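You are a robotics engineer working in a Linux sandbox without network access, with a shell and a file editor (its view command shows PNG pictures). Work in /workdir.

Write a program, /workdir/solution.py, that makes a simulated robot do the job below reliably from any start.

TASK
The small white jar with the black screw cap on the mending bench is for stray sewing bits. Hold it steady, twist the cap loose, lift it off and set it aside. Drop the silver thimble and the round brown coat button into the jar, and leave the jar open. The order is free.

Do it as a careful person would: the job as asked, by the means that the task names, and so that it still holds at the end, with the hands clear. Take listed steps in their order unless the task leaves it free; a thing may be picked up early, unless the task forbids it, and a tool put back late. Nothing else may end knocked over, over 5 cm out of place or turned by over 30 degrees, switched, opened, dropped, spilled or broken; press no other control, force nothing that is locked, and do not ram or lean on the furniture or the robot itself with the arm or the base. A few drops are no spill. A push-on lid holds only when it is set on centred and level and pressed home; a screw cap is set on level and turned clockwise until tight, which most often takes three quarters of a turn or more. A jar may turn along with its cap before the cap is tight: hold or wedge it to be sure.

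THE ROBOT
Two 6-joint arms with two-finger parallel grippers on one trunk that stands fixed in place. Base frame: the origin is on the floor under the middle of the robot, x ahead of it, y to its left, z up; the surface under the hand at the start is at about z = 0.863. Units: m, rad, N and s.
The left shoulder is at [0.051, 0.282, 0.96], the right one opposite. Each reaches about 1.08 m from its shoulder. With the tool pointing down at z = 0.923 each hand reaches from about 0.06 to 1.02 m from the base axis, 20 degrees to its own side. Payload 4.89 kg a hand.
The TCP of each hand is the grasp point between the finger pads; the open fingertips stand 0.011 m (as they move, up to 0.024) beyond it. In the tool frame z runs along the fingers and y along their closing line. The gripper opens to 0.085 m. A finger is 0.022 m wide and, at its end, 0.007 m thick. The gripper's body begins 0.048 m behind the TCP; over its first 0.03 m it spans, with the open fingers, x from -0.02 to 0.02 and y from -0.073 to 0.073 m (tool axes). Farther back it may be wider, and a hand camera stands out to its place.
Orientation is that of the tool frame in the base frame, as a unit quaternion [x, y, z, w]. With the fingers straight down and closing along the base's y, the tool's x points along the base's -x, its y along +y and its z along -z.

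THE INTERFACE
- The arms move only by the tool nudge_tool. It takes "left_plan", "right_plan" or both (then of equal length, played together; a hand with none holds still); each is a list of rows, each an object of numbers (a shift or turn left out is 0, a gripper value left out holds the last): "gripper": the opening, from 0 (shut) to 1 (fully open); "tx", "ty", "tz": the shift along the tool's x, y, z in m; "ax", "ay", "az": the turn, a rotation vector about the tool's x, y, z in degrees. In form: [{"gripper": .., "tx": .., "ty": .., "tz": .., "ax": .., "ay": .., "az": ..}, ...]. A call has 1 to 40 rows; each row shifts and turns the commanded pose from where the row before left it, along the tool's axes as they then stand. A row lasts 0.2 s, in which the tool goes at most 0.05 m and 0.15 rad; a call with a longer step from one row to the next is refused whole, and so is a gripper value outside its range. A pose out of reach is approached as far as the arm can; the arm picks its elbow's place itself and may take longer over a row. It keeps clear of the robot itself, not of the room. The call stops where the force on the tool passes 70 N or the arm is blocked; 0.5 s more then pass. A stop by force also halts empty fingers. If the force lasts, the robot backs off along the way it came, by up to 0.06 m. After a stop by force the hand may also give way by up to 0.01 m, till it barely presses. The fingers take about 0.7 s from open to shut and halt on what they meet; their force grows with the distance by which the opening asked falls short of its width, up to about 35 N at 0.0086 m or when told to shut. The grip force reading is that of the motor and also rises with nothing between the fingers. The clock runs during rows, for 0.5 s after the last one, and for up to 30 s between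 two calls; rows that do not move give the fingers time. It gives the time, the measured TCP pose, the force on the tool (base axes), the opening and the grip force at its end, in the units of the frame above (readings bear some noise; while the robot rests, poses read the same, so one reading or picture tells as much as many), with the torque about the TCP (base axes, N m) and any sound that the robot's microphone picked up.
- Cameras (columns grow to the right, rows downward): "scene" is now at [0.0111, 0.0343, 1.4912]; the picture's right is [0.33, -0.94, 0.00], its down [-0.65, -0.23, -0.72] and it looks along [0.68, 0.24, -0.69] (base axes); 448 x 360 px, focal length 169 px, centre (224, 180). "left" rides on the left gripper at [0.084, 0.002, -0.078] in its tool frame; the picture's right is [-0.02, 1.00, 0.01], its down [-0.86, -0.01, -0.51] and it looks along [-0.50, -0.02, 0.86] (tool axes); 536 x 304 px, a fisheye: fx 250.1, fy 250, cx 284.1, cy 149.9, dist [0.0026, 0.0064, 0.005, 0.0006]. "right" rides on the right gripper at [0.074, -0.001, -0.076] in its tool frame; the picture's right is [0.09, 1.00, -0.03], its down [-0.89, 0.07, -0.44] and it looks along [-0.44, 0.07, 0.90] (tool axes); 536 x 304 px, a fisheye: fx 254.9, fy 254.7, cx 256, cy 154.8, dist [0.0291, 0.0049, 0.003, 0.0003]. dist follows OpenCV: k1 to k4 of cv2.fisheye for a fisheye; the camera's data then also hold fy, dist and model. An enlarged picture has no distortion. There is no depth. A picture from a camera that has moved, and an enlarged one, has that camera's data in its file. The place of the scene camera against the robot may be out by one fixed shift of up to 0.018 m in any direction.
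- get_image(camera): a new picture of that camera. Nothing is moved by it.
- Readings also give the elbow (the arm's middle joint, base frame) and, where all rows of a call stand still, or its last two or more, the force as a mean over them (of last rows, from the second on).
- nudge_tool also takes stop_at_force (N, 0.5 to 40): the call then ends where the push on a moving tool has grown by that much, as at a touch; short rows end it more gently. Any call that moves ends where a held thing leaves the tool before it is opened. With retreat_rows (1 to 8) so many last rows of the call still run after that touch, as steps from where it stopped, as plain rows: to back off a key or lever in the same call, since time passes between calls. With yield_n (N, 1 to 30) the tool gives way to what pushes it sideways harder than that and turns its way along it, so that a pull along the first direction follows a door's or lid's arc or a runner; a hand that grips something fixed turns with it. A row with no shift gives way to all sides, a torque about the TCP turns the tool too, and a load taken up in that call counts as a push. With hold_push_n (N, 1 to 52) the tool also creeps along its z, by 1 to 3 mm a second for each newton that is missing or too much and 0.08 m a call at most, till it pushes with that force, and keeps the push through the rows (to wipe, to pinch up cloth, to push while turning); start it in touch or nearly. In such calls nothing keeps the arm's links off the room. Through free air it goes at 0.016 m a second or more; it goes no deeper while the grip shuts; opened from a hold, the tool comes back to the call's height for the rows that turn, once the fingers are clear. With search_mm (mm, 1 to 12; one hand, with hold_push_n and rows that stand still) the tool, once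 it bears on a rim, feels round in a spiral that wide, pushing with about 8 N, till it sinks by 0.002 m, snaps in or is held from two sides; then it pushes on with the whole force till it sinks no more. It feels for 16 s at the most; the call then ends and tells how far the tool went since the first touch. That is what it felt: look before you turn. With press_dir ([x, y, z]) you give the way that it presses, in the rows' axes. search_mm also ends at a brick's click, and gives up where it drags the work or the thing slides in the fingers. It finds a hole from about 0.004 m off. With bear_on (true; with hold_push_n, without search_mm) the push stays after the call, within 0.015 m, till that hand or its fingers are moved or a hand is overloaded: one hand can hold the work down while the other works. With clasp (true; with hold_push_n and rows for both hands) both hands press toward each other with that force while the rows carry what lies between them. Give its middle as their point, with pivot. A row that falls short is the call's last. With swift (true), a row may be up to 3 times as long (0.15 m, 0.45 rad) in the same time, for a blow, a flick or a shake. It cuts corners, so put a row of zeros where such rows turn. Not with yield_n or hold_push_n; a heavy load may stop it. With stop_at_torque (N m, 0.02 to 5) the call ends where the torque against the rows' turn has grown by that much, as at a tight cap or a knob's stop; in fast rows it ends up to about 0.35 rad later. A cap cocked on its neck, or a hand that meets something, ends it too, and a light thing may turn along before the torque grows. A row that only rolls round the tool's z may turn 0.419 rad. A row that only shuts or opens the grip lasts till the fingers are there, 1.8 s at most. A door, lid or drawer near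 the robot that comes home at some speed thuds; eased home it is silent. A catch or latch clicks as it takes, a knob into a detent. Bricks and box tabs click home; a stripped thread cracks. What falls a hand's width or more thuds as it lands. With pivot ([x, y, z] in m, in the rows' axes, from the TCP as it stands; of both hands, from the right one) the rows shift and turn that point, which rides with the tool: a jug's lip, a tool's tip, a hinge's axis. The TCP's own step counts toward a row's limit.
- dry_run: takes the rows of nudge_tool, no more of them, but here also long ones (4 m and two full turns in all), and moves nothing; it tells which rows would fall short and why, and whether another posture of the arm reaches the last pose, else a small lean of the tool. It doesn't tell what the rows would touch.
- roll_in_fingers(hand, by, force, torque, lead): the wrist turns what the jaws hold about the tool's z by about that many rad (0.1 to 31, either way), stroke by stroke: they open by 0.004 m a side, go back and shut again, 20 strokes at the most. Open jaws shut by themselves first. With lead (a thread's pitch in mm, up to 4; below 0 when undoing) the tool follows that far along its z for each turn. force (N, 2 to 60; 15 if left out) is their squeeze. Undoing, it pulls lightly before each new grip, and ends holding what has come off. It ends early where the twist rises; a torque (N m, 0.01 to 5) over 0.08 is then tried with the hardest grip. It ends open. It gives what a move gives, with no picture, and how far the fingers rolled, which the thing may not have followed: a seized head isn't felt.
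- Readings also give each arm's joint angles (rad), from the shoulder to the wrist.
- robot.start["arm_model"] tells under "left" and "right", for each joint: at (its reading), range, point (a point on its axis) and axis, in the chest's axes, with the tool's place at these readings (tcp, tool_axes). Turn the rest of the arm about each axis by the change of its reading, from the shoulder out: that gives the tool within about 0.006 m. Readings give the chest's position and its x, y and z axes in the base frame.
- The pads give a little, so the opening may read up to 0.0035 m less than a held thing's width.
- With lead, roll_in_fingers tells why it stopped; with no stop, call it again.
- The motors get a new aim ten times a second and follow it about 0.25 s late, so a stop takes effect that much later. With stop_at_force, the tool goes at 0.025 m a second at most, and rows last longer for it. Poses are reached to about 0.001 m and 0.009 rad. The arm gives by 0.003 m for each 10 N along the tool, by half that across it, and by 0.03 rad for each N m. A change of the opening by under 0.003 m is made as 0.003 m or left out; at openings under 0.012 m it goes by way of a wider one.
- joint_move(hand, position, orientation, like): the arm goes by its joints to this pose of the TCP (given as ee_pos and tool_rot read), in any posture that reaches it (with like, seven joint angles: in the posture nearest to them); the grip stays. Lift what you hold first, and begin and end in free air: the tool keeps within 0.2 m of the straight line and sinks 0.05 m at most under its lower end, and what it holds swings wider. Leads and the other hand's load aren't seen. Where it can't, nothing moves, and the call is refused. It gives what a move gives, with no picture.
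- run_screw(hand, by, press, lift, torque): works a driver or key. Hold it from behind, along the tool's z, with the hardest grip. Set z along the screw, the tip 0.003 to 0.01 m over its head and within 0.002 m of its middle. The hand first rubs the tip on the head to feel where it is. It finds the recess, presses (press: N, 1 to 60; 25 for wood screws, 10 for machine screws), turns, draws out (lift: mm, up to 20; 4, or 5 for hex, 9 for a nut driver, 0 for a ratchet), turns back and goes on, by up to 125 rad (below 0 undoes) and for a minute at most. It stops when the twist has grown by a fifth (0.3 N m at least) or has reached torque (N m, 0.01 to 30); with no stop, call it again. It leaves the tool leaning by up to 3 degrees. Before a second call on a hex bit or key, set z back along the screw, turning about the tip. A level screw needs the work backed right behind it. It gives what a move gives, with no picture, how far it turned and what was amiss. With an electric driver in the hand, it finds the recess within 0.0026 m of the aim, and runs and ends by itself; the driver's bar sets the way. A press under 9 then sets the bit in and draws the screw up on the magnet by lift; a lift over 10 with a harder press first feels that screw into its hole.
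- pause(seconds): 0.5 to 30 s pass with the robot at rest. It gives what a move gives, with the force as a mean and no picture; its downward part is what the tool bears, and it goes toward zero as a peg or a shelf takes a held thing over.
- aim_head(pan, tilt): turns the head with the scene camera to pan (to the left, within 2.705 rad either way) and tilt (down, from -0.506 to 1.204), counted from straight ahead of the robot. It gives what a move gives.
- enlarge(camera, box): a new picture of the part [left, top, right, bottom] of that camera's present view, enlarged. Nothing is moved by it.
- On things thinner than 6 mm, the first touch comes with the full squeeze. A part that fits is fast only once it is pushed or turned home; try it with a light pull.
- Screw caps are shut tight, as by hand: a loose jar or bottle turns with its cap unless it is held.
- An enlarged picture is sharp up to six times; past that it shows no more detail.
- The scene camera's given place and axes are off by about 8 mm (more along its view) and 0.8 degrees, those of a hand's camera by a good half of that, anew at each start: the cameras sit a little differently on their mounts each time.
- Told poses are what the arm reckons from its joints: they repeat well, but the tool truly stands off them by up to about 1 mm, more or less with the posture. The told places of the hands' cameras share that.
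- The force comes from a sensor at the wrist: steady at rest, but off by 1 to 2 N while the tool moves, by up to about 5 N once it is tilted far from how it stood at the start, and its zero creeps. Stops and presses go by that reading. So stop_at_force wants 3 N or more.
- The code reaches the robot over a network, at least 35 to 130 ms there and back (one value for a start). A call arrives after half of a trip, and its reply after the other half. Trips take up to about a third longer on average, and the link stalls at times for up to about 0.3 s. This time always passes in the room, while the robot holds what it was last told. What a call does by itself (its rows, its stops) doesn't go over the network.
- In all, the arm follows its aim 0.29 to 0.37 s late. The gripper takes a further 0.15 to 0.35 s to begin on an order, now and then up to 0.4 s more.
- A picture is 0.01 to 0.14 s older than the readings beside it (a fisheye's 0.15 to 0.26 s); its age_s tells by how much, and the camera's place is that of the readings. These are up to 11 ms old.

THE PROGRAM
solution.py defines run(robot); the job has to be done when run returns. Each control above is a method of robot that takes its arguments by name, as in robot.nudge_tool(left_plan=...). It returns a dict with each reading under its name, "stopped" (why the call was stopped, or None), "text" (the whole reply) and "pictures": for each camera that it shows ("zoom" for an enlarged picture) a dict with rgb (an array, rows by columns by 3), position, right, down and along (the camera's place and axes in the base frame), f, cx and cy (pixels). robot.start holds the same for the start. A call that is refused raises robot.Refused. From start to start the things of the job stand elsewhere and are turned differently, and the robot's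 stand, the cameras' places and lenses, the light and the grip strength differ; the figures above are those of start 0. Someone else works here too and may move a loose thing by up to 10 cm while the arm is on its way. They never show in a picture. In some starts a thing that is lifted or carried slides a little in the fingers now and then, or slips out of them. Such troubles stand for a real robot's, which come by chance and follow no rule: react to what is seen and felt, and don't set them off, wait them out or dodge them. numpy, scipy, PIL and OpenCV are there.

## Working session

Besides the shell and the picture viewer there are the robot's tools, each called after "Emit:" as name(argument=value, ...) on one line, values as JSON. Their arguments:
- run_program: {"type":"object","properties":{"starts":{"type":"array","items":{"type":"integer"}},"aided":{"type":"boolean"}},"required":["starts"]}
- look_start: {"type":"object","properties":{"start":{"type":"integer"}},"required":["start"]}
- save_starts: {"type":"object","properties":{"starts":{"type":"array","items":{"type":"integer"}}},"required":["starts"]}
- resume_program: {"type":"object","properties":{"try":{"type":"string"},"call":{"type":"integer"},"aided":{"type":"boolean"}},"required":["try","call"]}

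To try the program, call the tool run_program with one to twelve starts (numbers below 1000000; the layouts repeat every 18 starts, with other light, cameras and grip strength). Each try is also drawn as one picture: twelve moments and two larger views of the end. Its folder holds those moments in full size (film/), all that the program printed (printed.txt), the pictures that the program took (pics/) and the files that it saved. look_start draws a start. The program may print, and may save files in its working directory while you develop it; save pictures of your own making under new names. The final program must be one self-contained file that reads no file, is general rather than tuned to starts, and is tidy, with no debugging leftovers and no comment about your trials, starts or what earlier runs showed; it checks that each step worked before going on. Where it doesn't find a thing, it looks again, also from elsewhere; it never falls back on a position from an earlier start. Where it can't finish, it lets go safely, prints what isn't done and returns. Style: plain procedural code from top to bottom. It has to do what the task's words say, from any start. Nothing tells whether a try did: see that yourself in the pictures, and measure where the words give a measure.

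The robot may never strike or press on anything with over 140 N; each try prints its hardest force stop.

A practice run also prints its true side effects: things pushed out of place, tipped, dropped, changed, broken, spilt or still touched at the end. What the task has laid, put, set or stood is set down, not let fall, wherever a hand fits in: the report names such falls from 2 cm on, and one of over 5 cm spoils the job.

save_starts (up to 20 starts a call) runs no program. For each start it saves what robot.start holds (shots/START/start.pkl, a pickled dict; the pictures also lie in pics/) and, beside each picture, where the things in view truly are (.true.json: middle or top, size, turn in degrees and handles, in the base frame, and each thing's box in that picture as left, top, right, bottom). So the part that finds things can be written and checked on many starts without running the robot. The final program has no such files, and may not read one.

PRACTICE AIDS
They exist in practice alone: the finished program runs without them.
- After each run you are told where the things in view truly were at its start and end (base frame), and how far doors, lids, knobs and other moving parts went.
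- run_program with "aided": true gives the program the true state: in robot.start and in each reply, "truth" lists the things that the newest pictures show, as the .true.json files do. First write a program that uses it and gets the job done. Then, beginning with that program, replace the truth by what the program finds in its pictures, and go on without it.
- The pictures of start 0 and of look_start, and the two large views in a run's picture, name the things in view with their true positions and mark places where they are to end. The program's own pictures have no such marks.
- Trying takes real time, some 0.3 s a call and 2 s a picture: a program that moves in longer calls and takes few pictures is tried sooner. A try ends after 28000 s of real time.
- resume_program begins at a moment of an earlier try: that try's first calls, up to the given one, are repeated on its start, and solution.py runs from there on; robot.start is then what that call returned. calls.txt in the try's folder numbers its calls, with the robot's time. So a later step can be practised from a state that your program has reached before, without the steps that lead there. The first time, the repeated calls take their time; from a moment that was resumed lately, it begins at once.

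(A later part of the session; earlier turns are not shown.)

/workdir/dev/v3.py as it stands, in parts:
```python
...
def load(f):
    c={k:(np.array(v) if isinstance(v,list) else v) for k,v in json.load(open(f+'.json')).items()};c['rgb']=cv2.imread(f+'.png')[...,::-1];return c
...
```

```bash
cd /workdir && cat dev/main.py && cat dev/dbg.py && ls runs
```

```text
"""Opens the jar, sets its cap aside and drops the thimble and the brown coat button into it.

The left hand holds the jar from the side while the right one unscrews the cap from above.
Things are found by fitting the edges of their round shapes to enlarged pictures, and
heights by touch. Lengths are in metres, angles in degrees.
"""
import cv2
import numpy as np
from scipy.spatial.transform import Rotation

UP = np.array([0.0, 0.0, 1.0])
SIDES = {"left": 1, "right": -1}
CAMERA_AXES = ("right", "down", "along")

ROUGH_BENCH = 0.863   # the stated height of the bench, used until the first touch
JAR_HEIGHT = 0.077    # with its cap on
RIM_HEIGHT = 0.073
JAR_RADIUS = 0.036
CAP_HEIGHT = 0.015
CAP_DEPTH = 0.013     # how far the fingertips reach down the side of the cap
CAP_PITCH = 0.0035
HOLD_HEIGHT = 0.033   # where the left hand takes the jar
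HOLD_TILT = 15
HOVER = 0.13          # at this height the hand and its load pass over the jar
LOOKOUT = 0.28        # height of a hand that surveys the bench
PICK_WIDTH = 0.036

# Each shape lists its parts from the top down; a part is the hull of (height, radius) rings.
SHAPES = {
    "shut jar": [[(0.058, 0.0307), (0.0765, 0.0307)], [(0.004, 0.036), (0.042, 0.036)]],
    "open jar": [[(0.073, 0.025)], [(0.073, 0.0278)], [(0.057, 0.0305), (0.063, 0.0298)],
                 [(0.004, 0.036), (0.042, 0.036)]],
    "cap": [[(0.0005, 0.0305), (0.0145, 0.0305)]],
    "thimble": [[(0.0008, 0.0093), (0.016, 0.0063), (0.0182, 0.005), (0.0192, 0.003)]],
    "button": [[(0.003, 0.0082)], [(0.0012, 0.0118), (0.0025, 0.0117)]],
    "bobbin": [[(0.012, 0.0032)], [(0.0115, 0.01)], [(0.001, 0.0098)]],
}
UPRIGHT = [UP]
ANY_WAY_UP = [UP, -UP] + [np.array([np.cos(a), np.sin(a), -0.18]) / np.hypot(1, 0.18)
                          for a in np.radians(np.arange(0, 360, 15))]
HELD_WIDTHS = {"jar": (0.064, 0.079), "cap": (0.054, 0.067), "thimble": (0.009, 0.022), "button": (0.018, 0.027)}


# ---------------------------------------------------------------- pictures

def unit(v):
    return v / np.linalg.norm(v)


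def apart(a, b):
    """Level distance between points."""
    return np.linalg.norm((a - b)[..., :2], axis=-1)


def project(cam, points):
    """Pixel positions of base-frame points in a pinhole or fisheye picture."""
    x, y, z = ((points - cam["position"]) @ cam[axis] for axis in CAMERA_AXES)
    if cam.get("model") == "fisheye":
        r = np.hypot(x, y) + 1e-9
        angle = np.arctan2(r, z)
        gain = angle * np.polyval([*cam["dist"][::-1], 1], angle ** 2) / r
    else:
        gain = 1 / np.maximum(z, 1e-3)
    return np.stack([cam["cx"] + cam["f"] * x * gain, cam["cy"] + cam.get("fy", cam["f"]) * y * gain], -1)


def sample(pic, points):
    """The picture's log colours at a grid of points, and which of the points it shows."""
    uv = project(pic, points).astype(np.float32)
    rgb = pic["rgb"].astype(np.float32)
    height, width = rgb.shape[:2]
    shown = ((uv >= 0) & (uv <= (width - 1, height - 1))).all(-1)
    stride = np.median(np.linalg.norm(np.diff(uv, axis=1), axis=-1))
    if 1.5 < stride < 20:
        rgb = cv2.GaussianBlur(rgb, (0, 0), 0.35 * stride)
    return np.log(cv2.remap(rgb, uv, None, cv2.INTER_LINEAR, borderMode=cv2.BORDER_REPLICATE) + 15), shown


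def level_grid(centre, half, cell):
    steps = np.arange(-half, half, cell)
    return centre + np.stack(np.meshgrid(steps, steps, [0.0], indexing="ij"), -1)[:, :, 0]


def polar_grid(centre, radii):
    turn = np.radians(np.arange(0, 360, 10))[:, None, None]
    return centre + radii[None, :, None] * (np.cos(turn) * (1, 0, 0) + np.sin(turn) * (0, 1, 0))


def close_up(pic, centre, half, pixel):
    """Redraws a picture as an upright pinhole view that looks straight at centre."""
    along = unit(centre - pic["position"])
    right = unit(np.cross(along, UP + (1e-6, 0, 0)))
    down = np.cross(along, right)
    n = int(half / pixel)
    steps = np.arange(-n, n + 1) * pixel
    image, shown = sample(pic, centre + steps[None, :, None] * right + steps[:, None, None] * down)
    return dict(position=pic["position"], along=along, right=right, down=down, cx=n, cy=n,
                f=np.linalg.norm(centre - pic["position"]) / pixel, image=image, shown=shown)


def edge_maps(view):
    """For each of 16 directions: how clearly, from 0 to 1, a pixel lies on an edge across it."""
    gy, gx = np.gradient(cv2.GaussianBlur(view["image"], (0, 0), 1.0), axis=(0, 1))
    channel = np.argmax(gx ** 2 + gy ** 2, -1)[..., None]
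    gx, gy = (np.take_along_axis(g, channel, -1)[..., 0] for g in (gx, gy))
    size = np.hypot(gx, gy) + 1e-6
    ridge = size / cv2.dilate(size, np.ones((3, 3))) * np.clip((size - 0.008) / 0.02, 0, 1) * view["shown"]
    return [ridge * cv2.pow((gx * np.cos(a) + gy * np.sin(a)) / size, 8)
            for a in np.arange(16, dtype=np.float32) * np.float32(np.pi / 16)]


def solid(shape, axis):
    """Points on each part of a shape that rests on the origin with its axis as given."""
    side = unit(np.cross(axis, (0.6, 0.5, 0.4)))
    turn = np.radians(np.arange(0, 360, 7.5))[:, None]
    circle = np.cos(turn) * side + np.sin(turn) * np.cross(axis, side)
    parts = [np.vstack([h * axis + r * circle for h, r in rings]) for rings in SHAPES[shape]]
    if axis[2] < 1:
        body = np.vstack(parts)
        parts = [part - [*(axis[:2] * (body @ axis).max() / 2), body[:, 2].min()] for part in parts]
    return parts


def outline(view, parts):
    """Rows of (column, row, direction of 16) along the edges that no earlier part hides."""
    hulls, found = [], []
    for part in parts:
        hull = cv2.convexHull(project(view, part).astype(np.float32))[:, 0]
        loop = np.vstack([hull, hull[:1]])
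        length = np.r_[0, np.cumsum(np.linalg.norm(np.diff(loop, axis=0), axis=1))]
        at = np.linspace(0, length[-1], int(length[-1] / 3) + 1, endpoint=False)
        points = np.c_[np.interp(at, length, loop[:, 0]), np.interp(at, length, loop[:, 1])]
        way = np.roll(points, -1, 0) - np.roll(points, 1, 0)
        normals = np.arctan2(way[:, 0], -way[:, 1]) * 16 / np.pi
        found += [(u, v, normal) for (u, v), normal in zip(points, normals)
                  if all(cv2.pointPolygonTest(cover, (u, v), True) < -1.5 for cover in hulls)]
        hulls.append(hull)
    return np.round(found).astype(int)


def match(pic, shape, guess, reach, axes=UPRIGHT):
    """The best fit of a shape's edges within reach of guess; its score runs from 0 to 1."""
    size = np.vstack(SHAPES[shape]).max(0)
    if size[1] > 0.02:
        pixel, scales = 0.0007, np.arange(0.86, 1.15, 0.02)
    else:
        pixel, scales = 0.0004, np.arange(0.91, 1.1, 0.03)
    best = dict(place=guess)
    for window in (reach, 4 * pixel):
        place, n = best["place"], int(window / pixel)
        view = close_up(pic, place + UP * size[0] / 2, window + np.hypot(*size) + 0.01, pixel)
        edges = edge_maps(view)
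        best = dict(score=-1)
        for axis in axes:
            parts = solid(shape, axis)
            middle = parts[0].mean(0)
            for scale in scales:
                points = outline(view, [place + middle + scale * (part - middle) for part in parts])
                points[:, :2] = np.clip(points[:, :2], n, 2 * view["cx"] - n)
                votes = sum(edges[k % 16][v - n:v + n + 1, u - n:u + n + 1] for u, v, k in points)
                _, score, _, shift = cv2.minMaxLoc(votes / len(points))
                if score > best["score"]:
                    u, v = project(view, place + middle) + shift - n - view["cx"]
                    ray = unit(view["f"] * view["along"] + u * view["right"] + v * view["down"])
                    hit = view["position"] + ray * (place + middle - view["position"])[2] / ray[2]
                    best = dict(shape=shape, score=score, place=hit - middle, middle=hit, ray=ray, axis=axis)
        axes = [best["axis"]]
    return best


def darkness(pic, place):
    """How much darker a button's rim is than the bench round it; its face may be pale with glare."""
    rim, _ = sample(pic, polar_grid(place + UP * 0.002, np.arange(0.007, 0.012, 0.0003)))
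    bench, _ = sample(pic, polar_grid(place, np.arange(0.016, 0.022, 0.0006)))
    return np.median(bench.mean(-1)) - np.median(rim.mean(-1).min(1))


def recognise(pic, name, guess, reach, axes):
    """The fit of the thimble or the brown button near guess, or None if it is something else."""
    fit = match(pic, name, guess, reach, axes)
    if fit["score"] < 0.6 or (name == "button" and darkness(pic, fit["place"]) < 0.4):
        return None
    rivals = [match(pic, other, fit["place"], 0.008) for other in ("thimble", "button", "bobbin") if other != name]
    return fit if all(fit["score"] > rival["score"] + 0.04 for rival in rivals) else None


def like_bench(image, known):
    """Where a top view has about the colour of the lighter half of its known part."""
    light = image.mean(-1)
    change = image - np.median(image[known & (light >= np.median(light[known]) - 0.1)], axis=0)
    shade = change.mean(-1)
    return (np.linalg.norm(change - shade[..., None], axis=-1) < 0.22) & (np.abs(shade) < 0.6)


def spots(pic, centre, half, radius):
    """Places where something of about that radius stands out from the bench, the clearest first."""
    points = level_grid(centre, half, radius / 5)
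    image, shown = sample(pic, points)
    if not shown.any():
        return []
    around = cv2.medianBlur((image * 45).astype(np.uint8), 35).astype(np.float32) / 45
    odd = cv2.GaussianBlur(np.linalg.norm(image - around, axis=-1), (0, 0), 2.2)
    ring = [np.roll(odd, (round(11 * np.cos(a)), round(11 * np.sin(a))), (0, 1))
            for a in np.radians(np.arange(0, 360, 30))]
    clear = (odd - 1.5 * np.sort(ring, axis=0)[7]) * shown * like_bench(around, shown)
    peaks = (clear == cv2.dilate(clear, np.ones((11, 11)))) & (clear > 0.1)
    return list(points[peaks][np.argsort(-clear[peaks])])


def bare_bench(pics, points, centre):
    """Which points of a level grid at least one of the pictures shows as bare bench."""
    bare = np.zeros(points.shape[:2], bool)
    for pic in pics:
        image, shown = sample(pic, points)
        known = shown & (apart(points, centre) < 0.15)
        if known.any():
            steep = np.hypot(*np.gradient(cv2.GaussianBlur(image, (0, 0), 1.0), axis=(0, 1))).max(-1) > 0.07
            plain = (shown & like_bench(image, known) & ~steep).astype(np.uint8)
            _, patches = cv2.connectedComponents(plain, connectivity=4)
            bare |= (patches > 0) & (np.bincount(patches[known], minlength=patches.max() + 1)[patches] > 400)
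    return bare


# ---------------------------------------------------------------- arms

def tool_axes(yaw, tilt):
    """The tool's axes with its camera side toward yaw and its fingers tilt below level."""
    return Rotation.from_euler("ZYZ", [yaw, 90 + tilt, 180], degrees=True).as_matrix()


def tool_pose(rig, hand):
    return np.array(rig["now"][hand + "_ee_pos"]), Rotation.from_quat(rig["now"][hand + "_tool_rot"]).as_matrix()


def measured_aim(rig, hand):
    """The hand's measured pose as (x, y, z, yaw, tilt)."""
    position, axes = tool_pose(rig, hand)
    yaw, tilt = np.degrees([np.arctan2(axes[0, 1], -axes[1, 1]), np.arctan2(-axes[2, 2], axes[2, 0])])
    return np.r_[position, yaw % 360, tilt]


def tip_reach(width):
    """How far the fingertips stand beyond the TCP at an opening."""
    return np.interp(width, (0.022, 0.03, 0.04, 0.061, 0.085), (0.024, 0.0236, 0.0224, 0.0188, 0.011))


def plan_rows(start, goal, step):
    """Rows that take the tool straight from one (x, y, z, yaw, tilt) to another."""
    change = goal - start
    count = int(max(np.linalg.norm(change[:3]) / step, np.linalg.norm(change[3:]) / 8)) + 1
    way = np.linspace(start, goal, count + 1)
    rows = []
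    for a, b in zip(way, way[1:]):
        back = tool_axes(*a[3:]).T
        turn = Rotation.from_matrix(back @ tool_axes(*b[3:])).as_rotvec(degrees=True)
        rows.append(dict(zip(("tx", "ty", "tz", "ax", "ay", "az"), np.r_[back @ (b - a)[:3], turn].tolist())))
    return rows


def move(rig, hand, position, yaw=None, tilt=None, step=0.04, touch=None):
    """Moves a hand in a straight line. False if it was stopped, as by a touch of that force."""
    start = rig["aim"][hand]
    goal = np.r_[position, start[3] if yaw is None else yaw, start[4] if tilt is None else tilt]
    if np.allclose(start, goal):
        return True
    rows = plan_rows(start, goal, step) + ([] if touch else [{"tz": 0.0}] * 2)
    options = {"stop_at_force": touch} if touch else {}
    for first in range(0, len(rows), 40):
        rig["now"] = rig["robot"].nudge_tool(**{hand + "_plan": rows[first:first + 40]}, **options)
        if rig["now"]["stopped"]:
            break
    weights = np.array([1, 1, 1, 0.002, 0.002])
    measured = measured_aim(rig, hand)
    way = (goal - start) * weights
    share = (measured - start) * weights @ way / (way @ way) if rig["now"]["stopped"] else 1
    on_line = start + share * (goal - start)
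    strayed = np.linalg.norm((measured - on_line) * weights) > 0.012
    rig["aim"][hand] = measured if strayed else on_line
    return not (strayed or rig["now"]["stopped"])


def shift(rig, hand, by, **options):
    return move(rig, hand, rig["aim"][hand][:3] + by, **options)


def rise(rig, hand, **options):
    """Takes a hand straight up to where it passes over the loose things."""
    return shift(rig, hand, UP * max(0.0, rig["bench"] + HOVER - rig["aim"][hand][2]), **options)


def set_grip(rig, hand, width):
    rig["now"] = rig["robot"].nudge_tool(**{hand + "_plan": [{"gripper": min(1.0, width / 0.085)}]})


def opening(rig, hand):
    return rig["now"][hand + "_gripper_width"]


def holds(rig, hand, name):
    return HELD_WIDTHS[name][0] < opening(rig, hand) < HELD_WIDTHS[name][1]


def in_reach(rig, hand, goals):
    """Whether the arm can pass through these (x, y, z, yaw, tilt) one after the other."""
    way = [rig["aim"][hand], *goals]
    rows = [row for a, b in zip(way, way[1:]) for row in plan_rows(a, b, 0.2)]
    return "fall short" not in rig["robot"].dry_run(**{hand + "_plan": rows[:40]})["text"]


def park(rig, hand):
    """Sends a hand, open, to its own side, where it is out of the way and overlooks the bench."""
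    side, jar = SIDES[hand], rig["jar"]
    rise(rig, hand)
    move(rig, hand, (np.clip(jar[0], 0.32, 0.62), side * max(0.32, side * jar[1] + 0.3), rig["bench"] + LOOKOUT), 180, 80)
    if opening(rig, hand) < 0.08:
        set_grip(rig, hand, 0.085)


# ---------------------------------------------------------------- looking

def picture(rig, camera, centre=None, half=0.0):
    """A picture with corrected camera data: the whole view, or enlarged round centre (None if out of view)."""
    robot, error = rig["robot"], rig["camera error"][camera]
    cam = rig["cameras"][camera]
    if camera in SIDES:
        position, axes = tool_pose(rig, camera)
< truncated lines 328-471 >
...e scene camera so that it sees the jar where the hands found it."""
    fit = sight_jar(rig, "scene", rig["jar"], 0.04)
    if fit["score"] > 0.55:
        rig["camera error"]["scene"] += rig["jar"] - fit["place"]


def at_the_jar(rig, step, *arguments):
    """Does a step that needs the jar's place, finding the jar anew each time that it fails."""
    for _ in range(4):
        if step(rig, *arguments):
            return
        find_jar(rig)
    raise RuntimeError(f"the step '{step.__name__}' failed again and again")


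# ---------------------------------------------------------------- the cap

def hold_yaw(rig):
    """The way for the left fingers to point so that the wrist lies level, well above the bench."""
    x, y, _ = rig["jar"] - rig["base"]["left"]
    wrist_to_tcp = 0.361
    level = np.degrees(np.arctan2(y, x) - np.arccos(min(1.0, wrist_to_tcp / np.hypot(x, y))))
    return min(level + 354, 255)


def leave_jar(rig):
    """Opens the tilted left hand and takes it away from the jar."""
    set_grip(rig, "left", 0.085)
    shift(rig, "left", -0.03 * tool_pose(rig, "left")[1][:, 2], step=0.01)
    rise(rig, "left", step=0.02)
    shift(rig, "left", UP * 0.03, tilt=90)
    park(rig, "left")


def hold_jar(rig):
    """Takes the body of the jar from the side with the left hand, looking at it before each stage."""
    yaw = hold_yaw(rig)
    back = -tool_axes(yaw, HOLD_TILT)[:, 2]
    move(rig, "left", rig["jar"] + back * 0.04 + UP * (HOVER + 0.02), yaw, 90)
    going = move(rig, "left", rig["jar"] + back * 0.04 + UP * (HOVER - 0.02), yaw, HOLD_TILT)
    for gap in (0.04, 0.0):
        going = (going and track_jar(rig, "left")
                 and move(rig, "left", rig["jar"] + back * gap + UP * HOLD_HEIGHT, step=0.005, touch=8))
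    if going:
        set_grip(rig, "left", 0.0)
        if holds(rig, "left", "jar"):
            return True
    leave_jar(rig)
    return False


def places_for_cap(rig):
    """Bare places on the bench to the right of the jar, the best first."""
    jar, cell = rig["jar"], 0.003
    points = level_grid(jar, 0.4, cell)
    bare = bare_bench([picture(rig, "scene"), picture(rig, "right")], points, jar + (0.03, -0.1, 0))
    room = cv2.distanceTransform(bare.astype(np.uint8), cv2.DIST_L2, 5) * cell
    from_arm = apart(points, rig["base"]["right"])
    usable = ((room > 0.04) & (points[..., 1] < jar[1] - 0.07) & (points[..., 0] < jar[0] + 0.12)
              & (np.abs(apart(points, jar) - 0.23) < 0.1) & (from_arm > 0.25) & (from_arm < 0.82))
    worth = np.minimum(room, 0.08) - 0.1 * apart(points, jar)
    places = []
    while usable.any() and len(places) < 3:
        places.append(points[usable][np.argmax(worth[usable])])
        usable &= apart(points, places[-1]) > 0.06
    if not places:
        raise RuntimeError("there is no bare place for the cap")
    return places


def unscrew(rig):
    """Turns the cap anticlockwise, stroke by stroke, until a light pull lifts it. True if it is in the hand."""
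    middle, swing = rig["aim"]["left"][3], 50
    grip = rig["jar"] + UP * (JAR_HEIGHT - CAP_DEPTH + tip_reach(0.061))
    move(rig, "right", grip + UP * 0.08 + tool_axes(middle, 90)[:, 0] * 0.03, middle - swing, 90)
    move(rig, "right", grip + UP * 0.025)
    set_grip(rig, "right", 0.078)
    if not move(rig, "right", grip, step=0.004, touch=6):
        return False
    for stroke in range(12):
        set_grip(rig, "right", 0.0)
        if not holds(rig, "right", "cap"):
            return False
        risen = grip + UP * min(CAP_PITCH * 2 * swing / 360 * (stroke + 1), 0.005)
        move(rig, "right", risen, middle + swing)
        if stroke >= 2 and shift(rig, "right", UP * 0.016, step=0.001, touch=7):
            shift(rig, "right", UP * 0.015, yaw=middle, step=0.01)
            return holds(rig, "right", "cap")
        set_grip(rig, "right", 0.073)
        move(rig, "right", risen, middle - swing)
    return False


def set_cap_down(rig, places):
    """Carries the cap to the first of the places where it meets the bench itself, and lets go."""
    carry = rig["aim"]["right"][2] - rig["bench"]
    resting = CAP_HEIGHT - CAP_DEPTH + tip_reach(0.061)
    for place in places:
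        shift(rig, "right", UP * (rig["bench"] + carry - rig["aim"]["right"][2]))
        if move(rig, "right", place + UP * carry, step=0.025) and move(rig, "right", place + UP * (resting + 0.03), step=0.02):
            move(rig, "right", place + UP * (resting - 0.01), step=0.002, touch=5)
        if not holds(rig, "right", "cap") or rig["aim"]["right"][2] < rig["bench"] + resting + 0.009:
            break
    set_grip(rig, "right", 0.078)
    rise(rig, "right", step=0.02)


def open_jar(rig):
    """Holds the jar, takes its cap off and sets it aside. True if the jar is then seen to be open."""
    if not hold_jar(rig):
        return False
    places = places_for_cap(rig)
    if unscrew(rig):
        set_cap_down(rig, places)
    else:
        set_grip(rig, "right", 0.078)
    rise(rig, "right")
    park(rig, "right")
    leave_jar(rig)
    return find_jar(rig)["shape"] == "open jar"


# ---------------------------------------------------------------- the thimble and the button

def choose_hand(rig, place):
    """The nearer hand of those that reach both the place and the jar; the other one is parked."""
    for hand in SIDES:
        park(rig, hand)
    way = [np.r_[spot + UP * height, 180, 90]
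           for spot, height in ((place, HOVER), (place, 0.025), (place, HOVER), (rig["jar"], HOVER))]
    for hand in sorted(SIDES, key=lambda hand: apart(place, rig["base"][hand])):
        if in_reach(rig, hand, way):
            return hand
    return None


def look_closely(rig, hand, name, place, axes):
    """Hovers over a find and checks it, from a side where the jar doesn't hide it."""
    def hidden(yaw):
        sight_line = place + np.outer(np.linspace(0, 0.04, 5), tool_axes(yaw, 90)[:, 0])
        return apart(sight_line, rig["jar"]).min() < JAR_RADIUS + 0.012

    for yaw in sorted((180, 215, 145, 250, 110), key=hidden)[:3]:
        move(rig, hand, place + UP * HOVER, yaw, 90)
        pic = picture(rig, hand, place, 0.05)
        fit = pic and recognise(pic, name, place, 0.025, axes)
        if fit:
            return fit
    return None


def plan_pick(rig, hand, fit):
    """The place and yaw for the fingers that keep them clearest of the jar and other things."""
    place = fit["place"]
    points = level_grid(place, 0.15, 0.003)
    bare = bare_bench([picture(rig, hand), picture(rig, "scene")], points, place)
    clutter = points[~bare & (apart(points, place) > 0.024)] - place
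    jar_wall = polar_grid(rig["jar"], np.array([JAR_RADIUS]))[:, 0] - place

    def gaps(things, yaw):
        return np.linalg.norm(np.maximum(np.abs(things @ tool_axes(yaw, 90))[:, :2] - (0.018, 0.05), 0), axis=1)

    def cost(yaw):
        askew = abs(fit["axis"] @ tool_axes(yaw, 90)[:, 1])
        return (abs(yaw - 180) / 90 + 20 * askew ** 2 + 0.05 * np.exp(-gaps(clutter, yaw) / 0.004).sum()
                + 5 * np.exp(-gaps(jar_wall, yaw) / 0.005).sum())

    crowding = np.clip(JAR_RADIUS + 0.026 - apart(place, rig["jar"]), 0, 0.006)
    return place + crowding * unit((place - rig["jar"]) * (1, 1, 0)), min(range(90, 271, 5), key=cost)


def pick(rig, hand, name, fit):
    """Straddles the thing, feels for the bench and grips it. True if it comes up in the fingers."""
    place, yaw = plan_pick(rig, hand, fit)
    move(rig, hand, place + UP * HOVER, yaw)
    set_grip(rig, hand, PICK_WIDTH)
    down = place + UP * tip_reach(PICK_WIDTH)
    if (move(rig, hand, down + UP * 0.006, step=0.005, touch=5)
            and not move(rig, hand, down - UP * 0.008, step=0.001, touch=4)):
        standing = name == "thimble" and abs(fit["axis"][2]) == 1
        shift(rig, hand, UP * (0.006 if standing else 0.0005))
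        set_grip(rig, hand, 0.0)
        if holds(rig, hand, name):
            rise(rig, hand, step=0.02)
            return holds(rig, hand, name)
        set_grip(rig, hand, PICK_WIDTH)
    return False


def lay_down(rig, hand, place):
    """Puts what the hand holds back on the bench."""
    rise(rig, hand)
    move(rig, hand, place + UP * HOVER, step=0.025)
    move(rig, hand, place + UP * 0.01, step=0.003, touch=5)
    set_grip(rig, hand, opening(rig, hand) + 0.012)
    rise(rig, hand)


def drop_in(rig, hand, name):
    """Carries the thing to the jar and lets it go right at the mouth. True if it did so."""
    source = rig["aim"][hand].copy()
    beyond = -0.015 * tool_axes(180, 90)[:, 0]
    arrived = move(rig, hand, rig["jar"] + beyond + UP * HOVER, 180, step=0.03)
    fit = arrived and track_jar(rig, hand, 0.03)
    if fit and fit["shape"] == "open jar":
        mouth = rig["jar"] + UP * (RIM_HEIGHT + tip_reach(opening(rig, hand)) + 0.002)
        if (move(rig, hand, mouth + UP * 0.025, step=0.02) and move(rig, hand, mouth, step=0.004, touch=5)
                and holds(rig, hand, name)):
            set_grip(rig, hand, opening(rig, hand) + 0.008)
            rig["now"] = rig["robot"].pause(seconds=0.5)
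            return True
    if holds(rig, hand, name):
        rise(rig, hand)
        move(rig, hand, source[:3], source[3], step=0.03)
        lay_down(rig, hand, np.r_[source[:2], rig["bench"]])
    return False


def look_inside(rig, hand):
    """A picture of the jar's floor from straight above."""
    rise(rig, hand)
    camera = tool_axes(180, 75) @ (rig["cameras"][hand]["position"] + rig["camera error"][hand])
    move(rig, hand, rig["jar"] - camera * (1, 1, 0) + UP * HOVER, 180, 75)
    return picture(rig, hand, rig["jar"] + UP * RIM_HEIGHT, 0.04)


def put_in_jar(rig, name):
    """Finds the thimble or the button and drops it into the jar, fetching it anew if it gets away."""
    hint, axes = rig["jar"], UPRIGHT
    for _ in range(7):
        found = search(rig, name, hint, axes)
        if not found:
            if name == "button" or axes is ANY_WAY_UP:
                return False
            axes = ANY_WAY_UP
            continue
        hint = found["place"]
        hand = choose_hand(rig, hint)
        fit = hand and look_closely(rig, hand, name, hint, axes)
        if not fit:
            rig["mistaken"][name].append(hint)
            continue
        if pick(rig, hand, name, fit) and drop_in(rig, hand, name):
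            look_inside(rig, hand)
            return True
        hint = rig["aim"][hand][:3]
        axes = ANY_WAY_UP if name == "thimble" else UPRIGHT
        find_jar(rig)
    return False


# ---------------------------------------------------------------- the job

def clear_hands(rig):
    """Lets go of whatever is still held and takes both hands away."""
    for hand in ("right", "left"):
        if rig["aim"][hand][4] < 45:
            leave_jar(rig)
        park(rig, hand)


def run(robot):
    rig = set_up(robot)
    undone = {"jar": "the jar isn't open", "button": "the brown button isn't in the jar",
              "thimble": "the thimble isn't in the jar"}
    try:
        find_jar(rig)
        at_the_jar(rig, feel_height)
        at_the_jar(rig, calibrate, "right")
        at_the_jar(rig, calibrate, "left")
        calibrate_scene(rig)
        at_the_jar(rig, open_jar)
        del undone["jar"]
        for name in ("button", "thimble"):
            if put_in_jar(rig, name):
                del undone[name]
    except (RuntimeError, robot.Refused) as trouble:
        print("Stopped:", trouble)
    clear_hands(rig)
    print("Not done: " + "; ".join(undone.values()) if undone else "Done: the thimble and the button are in the open jar.")


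# ---- debug wrapper
import pickle as _pk, time as _time
np.set_printoptions(precision=4, suppress=True, linewidth=200)
_D = {"depth": 0, "rig": None, "keep": [], "truth": {}}
def _fmt(v):
        if "score" in v: return "fit(%s %.2f %s%s)" % (v["shape"], v["score"], v.get("place"), "" if v.get("axis", UP)[2] == 1 else " axis %s" % v["axis"].round(2))
        return "" if "robot" in v or "rgb" in v else str(v)
    if isinstance(v, list): return "list%d" % len(v) + (str(v[0]) if v and len(v) < 4 and v is not UPRIGHT else "")
    if isinstance(v, (float, np.floating)): return "%.4f" % v
    return getattr(v, "__name__", str(v))
def _wrap(name, pre=False):
    f = globals().get(name)
    if f is None: return
    def g(*a, **k):
        args = " ".join(_fmt(x) for x in list(a) + list(k.values()))
        if pre: print("  " * _D["depth"] + ">", name, args)
        _D["depth"] += 1
        try: r = f(*a, **k)
        finally: _D["depth"] -= 1
        if name == "set_up": _D["rig"] = r
        rig = _D["rig"]; ex = ""
        if name in ("move", "set_grip"):
            n = rig["now"]; h = a[1]
            ex = "p%s F%s Tz%s w%s %s" % (n[h + "_ee_pos"], n[h + "_wrist_force"], n[h + "_torque"][2], n[h + "_gripper_width"],
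                 [l[:200] for l in n["text"].split("\n") if not l.startswith(("left_", "right_", "left joints", "right joints", "chest", "head", "time"))] or "")
        if name.startswith("calibrate"): ex = str(rig["camera error"]) + str(rig["jar"])
        if name == "look_inside": _D["keep"].append(("inside", r, rig["jar"].copy(), dict(_D["truth"])))
        if name == "recognise": _D["keep"].append(("rec", a, r, dict(_D["truth"])))
        print("  " * _D["depth"] + "%.0f" % (rig["now"]["time"] if rig else 0), name, args, "->", _fmt(r), ex)
        return r
    g.__name__ = name
    globals()[name] = g
for _n in "set_up move set_grip match darkness recognise sight_jar in_reach plan_pick places_for_cap look_inside calibrate_scene choose_hand seen_inside".split(): _wrap(_n)
for _n in "find_jar look_for feel_height calibrate hold_jar unscrew set_cap_down open_jar look_closely pick drop_in lay_down put_in_jar".split(): _wrap(_n, True)
class _Spy:
    def __init__(s, robot): s.r = robot; s.start = robot.start; s.Refused = robot.Refused; s.see(robot.start)
    def see(s, r):
        for t in r.get("truth") or []:
            if t["name"] in ("odds jar", "odds jar cap", "thimble", "coat button"):
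                v = (t["centre"], t["tilt"])
                if t["name"] == "coat button":
                    if v not in _D.setdefault("bs", []): _D["bs"].append(v); print("TRUE", t["name"], v, t["yaw"])
                    _D["truth"]["buttons"] = list(_D["bs"])
                elif _D["truth"].get(t["name"]) != v: _D["truth"][t["name"]] = v; print("TRUE", t["name"], v, t["yaw"])
        return r
    def __getattr__(s, n):
        return lambda **k: s.see(getattr(s.r, n)(**k))
_run = run
def run(robot):
    t0 = _time.process_time()
    try: _run(_Spy(robot))
    finally:
        _pk.dump(_D["keep"], open("keep.pkl", "wb"))
        print("cpu %.0f" % (_time.process_time() - t0)); print(" " * 3000)
002_start1
004_start9
005_start9
006_start9
007_start36
007_start37
007_start38
007_start39
007_start40
007_start41
007_start42
007_start44
007_start46
007_start47
007_start50
007_start52
```

```bash
cd /workdir && sed -n 318,475p dev/main.py
```

```text
# ---------------------------------------------------------------- looking

def picture(rig, camera, centre=None, half=0.0):
    """A picture with corrected camera data: the whole view, or enlarged round centre (None if out of view)."""
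    robot, error = rig["robot"], rig["camera error"][camera]
    cam = rig["cameras"][camera]
    if camera in SIDES:
        position, axes = tool_pose(rig, camera)
        cam = dict(cam, position=position + axes @ cam["position"], **{a: axes @ cam[a] for a in CAMERA_AXES})
        error = axes @ error
    if centre is None:
        pic = robot.get_image(camera=camera)["pictures"][camera]
    else:
        size = np.array(cam["rgb"].shape[1::-1])
        middle = project(cam, centre - error)
        if (middle < 4).any() or (middle > size - 4).any():
            return None
        span = max(1.15 * half * cam["f"] / np.linalg.norm(centre - cam["position"]), size[0] / 13)
        box = np.r_[np.maximum(middle - span, 0), np.minimum(middle + span, size)]
        pic = robot.enlarge(camera=camera, box=box.astype(int).tolist())["pictures"]["zoom"]
    return dict(pic, position=pic["position"] + error)


def viewpoints(rig, cameras):
    """Yields the camera to look with: first with the hands parked, then from other places."""
    for hand in SIDES:
        park(rig, hand)
    yield from cameras
    for hand, side in SIDES.items():
        x, _, z = rig["aim"][hand][:3]
        for aside, tilt in ((0.3, 110), (0.08, 105), (0.03, 70)):
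            move(rig, hand, (x, rig["jar"][1] + side * aside, z), 180, tilt)
            yield hand
        park(rig, hand)


def sight_jar(rig, camera, guess, reach):
    """The better fit of the shut and the open jar near guess."""
    pic = picture(rig, camera, guess + UP * 0.06, 0.055 + reach)
    if pic is None:
        return dict(shape=None, score=0)
    return max((match(pic, shape, guess, reach) for shape in ("shut jar", "open jar")), key=lambda fit: fit["score"])


def find_jar(rig):
    """Searches the bench for the jar and notes its place. Returns its fit."""
    for camera in viewpoints(rig, ("scene", "right", "left")):
        top = np.array([0.5, 0.0, rig["jar"][2] + 0.07])
        for spot in spots(picture(rig, camera), top, 0.42, 0.03)[:8]:
            fit = sight_jar(rig, camera, spot - UP * 0.07, 0.025)
            if fit["score"] > 0.55:
                rig["jar"] = fit["place"]
                for hand in SIDES:
                    park(rig, hand)
                return fit
    raise RuntimeError("the jar isn't to be seen standing on the bench")


def track_jar(rig, hand, reach=0.012):
    """Updates the jar's place from a hand's camera. Returns its fit, or None if it has gone."""
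    fit = sight_jar(rig, hand, rig["jar"], reach)
    if fit["score"] < 0.4:
        return None
    rig["jar"] = fit["place"]
    return fit


def look_for(rig, camera, name, hint, axes):
    """Looks over one camera's view for the thimble or the button, beginning near hint."""
    centre = np.array([rig["jar"][0] + 0.05, rig["jar"][1], rig["bench"] + 0.005])
    places = [spot - UP * 0.005 for spot in spots(picture(rig, camera), centre, 0.55, 0.011)
              if abs(spot[0] - centre[0]) < 0.42 and apart(spot, rig["jar"]) > JAR_RADIUS]
    for place in sorted(places[:24], key=lambda place: apart(place, hint)):
        if any(apart(place, wrong) < 0.015 for wrong in rig["mistaken"][name]):
            continue
        pic = picture(rig, camera, place, 0.04)
        fit = pic and recognise(pic, name, place, 0.012, axes)
        if fit:
            return fit
    return None


def search(rig, name, hint, axes):
    """Searches the whole bench for the thimble or the button. Returns its fit, or None."""
    for camera in viewpoints(rig, ("scene", "right", "left")):
        fit = look_for(rig, camera, name, hint, axes)
        if fit:
            return fit
    return None


# ---------------------------------------------------------------- getting ready

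def set_up(robot):
    """The record of what is known about the robot and the bench."""
    rig = {"robot": robot, "now": robot.start, "bench": ROUGH_BENCH, "jar": np.array([0.4, 0.0, ROUGH_BENCH]),
           "aim": {}, "base": {}, "cameras": {}, "mistaken": {"thimble": [], "button": []},
           "camera error": {camera: np.zeros(3) for camera in ("scene", *SIDES)}}
    for hand in SIDES:
        position, axes = tool_pose(rig, hand)
        cam = robot.start["pictures"][hand]
        rig["cameras"][hand] = dict(cam, position=axes.T @ (cam["position"] - position),
                                    **{a: axes.T @ cam[a] for a in CAMERA_AXES})
        rig["aim"][hand] = measured_aim(rig, hand)
        rig["base"][hand] = np.add(robot.start["chest position"], robot.start["arm_model"][hand]["point"][0])
    robot.aim_head(pan=0.0, tilt=0.9)
    robot.pause(seconds=0.5)
    rig["cameras"]["scene"] = robot.get_image(camera="scene")["pictures"]["scene"]
    return rig


def feel_height(rig):
    """Touches the top of the cap, which gives the heights of the jar and the bench."""
    move(rig, "right", rig["jar"] + UP * (HOVER + 0.04), 180, 90)
    if not track_jar(rig, "right", 0.045):
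        return False
    set_grip(rig, "right", 0.02)
    top = rig["jar"] + UP * (JAR_HEIGHT + tip_reach(0.02))
    move(rig, "right", top + UP * 0.025)
    touched = not move(rig, "right", top - UP * 0.025, step=0.002, touch=5)
    foot = tool_pose(rig, "right")[0][2] - tip_reach(0.02) - JAR_HEIGHT
    move(rig, "right", rig["jar"] + UP * (HOVER + 0.04))
    set_grip(rig, "right", 0.085)
    if not (touched and track_jar(rig, "right")):
        return False
    rig["bench"] = rig["jar"][2] = foot
    return True


def calibrate(rig, hand):
    """Sights the jar from three sides. The rays must meet, which tells where the camera truly sits."""
    left_sides, right_sides, start = [], [], rig["jar"]
    for yaw, back in ((110, 0.0), (180, 0.04), (250, 0.0)):
        move(rig, hand, start + UP * (HOVER + 0.02) - tool_axes(yaw, 90)[:, 0] * back, yaw, 90)
        fit = track_jar(rig, hand, 0.03)
        if not fit:
            return False
        across = np.eye(3) - np.outer(fit["ray"], fit["ray"])
        left_sides.append(across @ np.c_[tool_pose(rig, hand)[1], -np.eye(3, 2)])
        right_sides.append(across @ (start - fit["place"]))
    matrix, wanted = np.vstack(left_sides), np.concatenate(right_sides)
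    answer = np.linalg.lstsq(matrix, wanted, rcond=None)[0]
    if np.abs(matrix @ answer - wanted).max() > 0.0015 or np.linalg.norm(answer[:3]) > 0.03:
        return False
    rig["camera error"][hand] += answer[:3]
    rig["jar"] = start + [*answer[3:], 0]
    park(rig, hand)
    return True


def calibrate_scene(rig):
    """Shifts the scene camera so that it sees the jar where the hands found it."""
    fit = sight_jar(rig, "scene", rig["jar"], 0.04)
    if fit["score"] > 0.55:
        rig["camera error"]["scene"] += rig["jar"] - fit["place"]
```

Emit:
run_program(starts=[9], aided=true)

```text
start 9: the program crashed; ended at 0 s after 0 calls; force stops 0; side effects: none; picture: runs/008_start9/film.png
truly, at the start (base frame, m): odds jar middle [0.364, 0.016, 0.904], turned -174.0 degrees; thimble middle [0.447, -0.209, 0.877], turned -28.0 degrees; coat button middle [0.3, 0.296, 0.869], turned -26.0 degrees; thread tension dial middle [0.751, 0.173, 1.103], turned to 90.0 degrees (shut 0.0, open 180.0); thread spool middle [0.551, -0.203, 0.893], turned -168.0 degrees; heat press clamp lever middle [0.742, 0.447, 1.081], turned to 100.0 degrees (shut 0.0, open 100.0); cocktail napkin middle [0.594, 0.199, 0.869], its own corners [[0.503, 0.29, 0.869], [0.502, 0.113, 0.869], [0.68, 0.11, 0.869], [0.681, 0.287, 0.869]], 100% lying open; presser foot lever middle [0.8, 0.293, 1.031], slid to 0.0002 (shut 0.0, open 0.015); needle bar middle [0.784, 0.252, 0.996], slid to -0.0 (shut 0.0, open 0.014); thread spool middle [0.583, -0.091, 0.893], turned -154.0 degrees; sewing tape measure middle [0.614, -0.279, 0.875], turned -165.0 degrees; bobbin winder middle [0.791, -0.028, 1.145], slid to 0.0 (shut 0.0, open 0.014); shuttle cover middle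 [0.715, 0.248, 0.908], turned to -0.0 degrees (shut 0.0, open 80.0); empty bobbin middle [0.648, -0.202, 0.874], turned 165.0 degrees; sewing machine handwheel middle [0.825, -0.104, 1.078], turned to 0.0 degrees (shut 0.0, open 360.0); odds jar cap middle [0.364, 0.016, 0.937], turned -174.0 degrees
truly, at the end (base frame, m): odds jar middle [0.364, 0.016, 0.904], turned -174.0 degrees; thimble middle [0.447, -0.209, 0.877], turned -28.0 degrees; coat button middle [0.3, 0.296, 0.869], turned -26.0 degrees; thread tension dial middle [0.751, 0.173, 1.103], turned to 90.0 degrees (shut 0.0, open 180.0); thread spool middle [0.551, -0.203, 0.893], turned -168.0 degrees; heat press clamp lever middle [0.742, 0.447, 1.081], turned to 100.0 degrees (shut 0.0, open 100.0); cocktail napkin middle [0.594, 0.199, 0.869], its own corners [[0.503, 0.29, 0.869], [0.502, 0.113, 0.869], [0.68, 0.11, 0.869], [0.681, 0.287, 0.869]], 100% lying open; presser foot lever middle [0.8, 0.293, 1.031], slid to 0.0002 (shut 0.0, open 0.015); needle bar middle [0.784, 0.252, 0.996], slid to -0.0 (shut 0.0, open 0.014); thread spool middle [0.583, -0.091, 0.893], turned -154.0 degrees; sewing tape measure middle [0.614, -0.279, 0.875], turned -165.0 degrees; bobbin winder middle [0.791, -0.028, 1.145], slid to 0.0 (shut 0.0, open 0.014); shuttle cover middle [0.715, 0.248, 0.908], turned to -0.0 degrees (shut 0.0, open 80.0); empty bobbin middle [0.648, -0.202, 0.874], turned 165.0 degrees; sewing machine handwheel middle [0.825, -0.104, 1.078], turned to 0.0 degrees (shut 0.0, open 360.0); odds jar cap middle [0.364, 0.016, 0.937], turned -174.0 degrees
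truly, parts that move: thread tension dial turns from 0 (shut) to 180 (open) degrees: 90 at the start, 90 to 90 on the way, 90 at the end; heat press clamp lever turns from 0 (shut) to 100 (open) degrees: 100 at the start, 100 to 100 on the way, 100 at the end; presser foot lever slides from 0 (shut) to 15 (open) mm: 0.2 at the start, 0.2 to 0.2 on the way, 0.2 at the end; needle bar slides from 0 (shut) to 14 (open) mm: -0 at the start, -0 to -0 on the way, -0 at the end; bobbin winder slides from 0 (shut) to 14 (open) mm: 0 at the start, 0 to 0 on the way, 0 at the end; shuttle cover turns from 0 (shut) to 80 (open) degrees: -0 at the start, -0 to -0 on the way, -0 at the end; sewing machine handwheel turns from 0 (shut) to 360 (open) degrees: 0 at the start, 0 to 0 on the way, 0 at the end
                                                                                                                                                                                                                                                                                                                                                                                                                                                                                                                                                                                                                                                                                                                                                                                                                                                                                                                                                                                                                                                                                                                                                                                                                                                                                                                                                                                                                                                                                                                                                                                                                                                           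                                                                                                                                                                                                                                                                                                                                        
Traceback (most recent call last):
  File "solution.py", line 803, in run
    try: _run(_Spy(robot))
         ~~~~^^^^^^^^^^^^^
  File "solution.py", line 732, in run
    rig = set_up(robot)
  File "solution.py", line 767, in g
    args = " ".join(_fmt(x) for x in list(a) + list(k.values()))
TypeError: sequence item 0: expected str instance, function found
```

```bash
cd /workdir && sed -i 's/    return getattr(v, "__name__", str(v))/    return str(getattr(v, "__name__", v)) if not isinstance(v, _Spy) else ""/' dev/dbg.py && python -c "
import pickle
s=pickle.load(open('shots/0/start.pkl','rb'))
print(s.keys()); print(s['arm_model']['left'])
" && cat dev/main.py dev/dbg.py > solution.py
```

```text
dict_keys(['stopped', 'text', 'time', 'left_ee_pos', 'left_tool_rot', 'left_wrist_force', 'left_torque', 'left_gripper_width', 'left_gripper_force', 'left_joint angles', 'left_elbow', 'right_ee_pos', 'right_tool_rot', 'right_wrist_force', 'right_torque', 'right_gripper_width', 'right_gripper_force', 'right_joint angles', 'right_elbow', 'chest position', 'chest axes', 'head pan, tilt', 'pictures', 'arm_model'])
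{'at': [0.06894, -0.08465, 0.0, 1.46869, 1.38422, 1.57027, 0.06894], 'range': [[-2.96706, 2.96706], [-1.65806, 1.95477], [0.0, 0.0], [0.03491, 2.86234], [-1.15192, 4.76475], [-2.96706, 2.96706], [-3.05433, 3.05433]], 'point': [[0.06, 0.42, 0.0], [0.0505, 0.2823, 0.0], [0.0505, 0.2823, 0.0], [0.0237, 0.4155, 0.4235], [0.408, 0.389, 0.4963], [0.3992, 0.2623, 0.4963], [0.499, 0.2553, 0.3963]], 'axis': [[0.0, 0.0, -1.0], [0.0688, 0.9976, 0.0], [0.0, 0.0, 0.0], [0.0688, 0.9976, 0.0], [-0.0688, -0.9976, 0.0], [0.9976, -0.0688, 0.0001], [-0.0001, 0.0005, 1.0]], 'slides': [False, False, False, False, False, False, False], 'tcp': [0.499, 0.2553, 0.2542], 'tool_axes': [[-1.0, -0.0001, -0.0001], [-0.0001, 1.0, -0.0005], [0.0001, -0.0005, -1.0]]}
```

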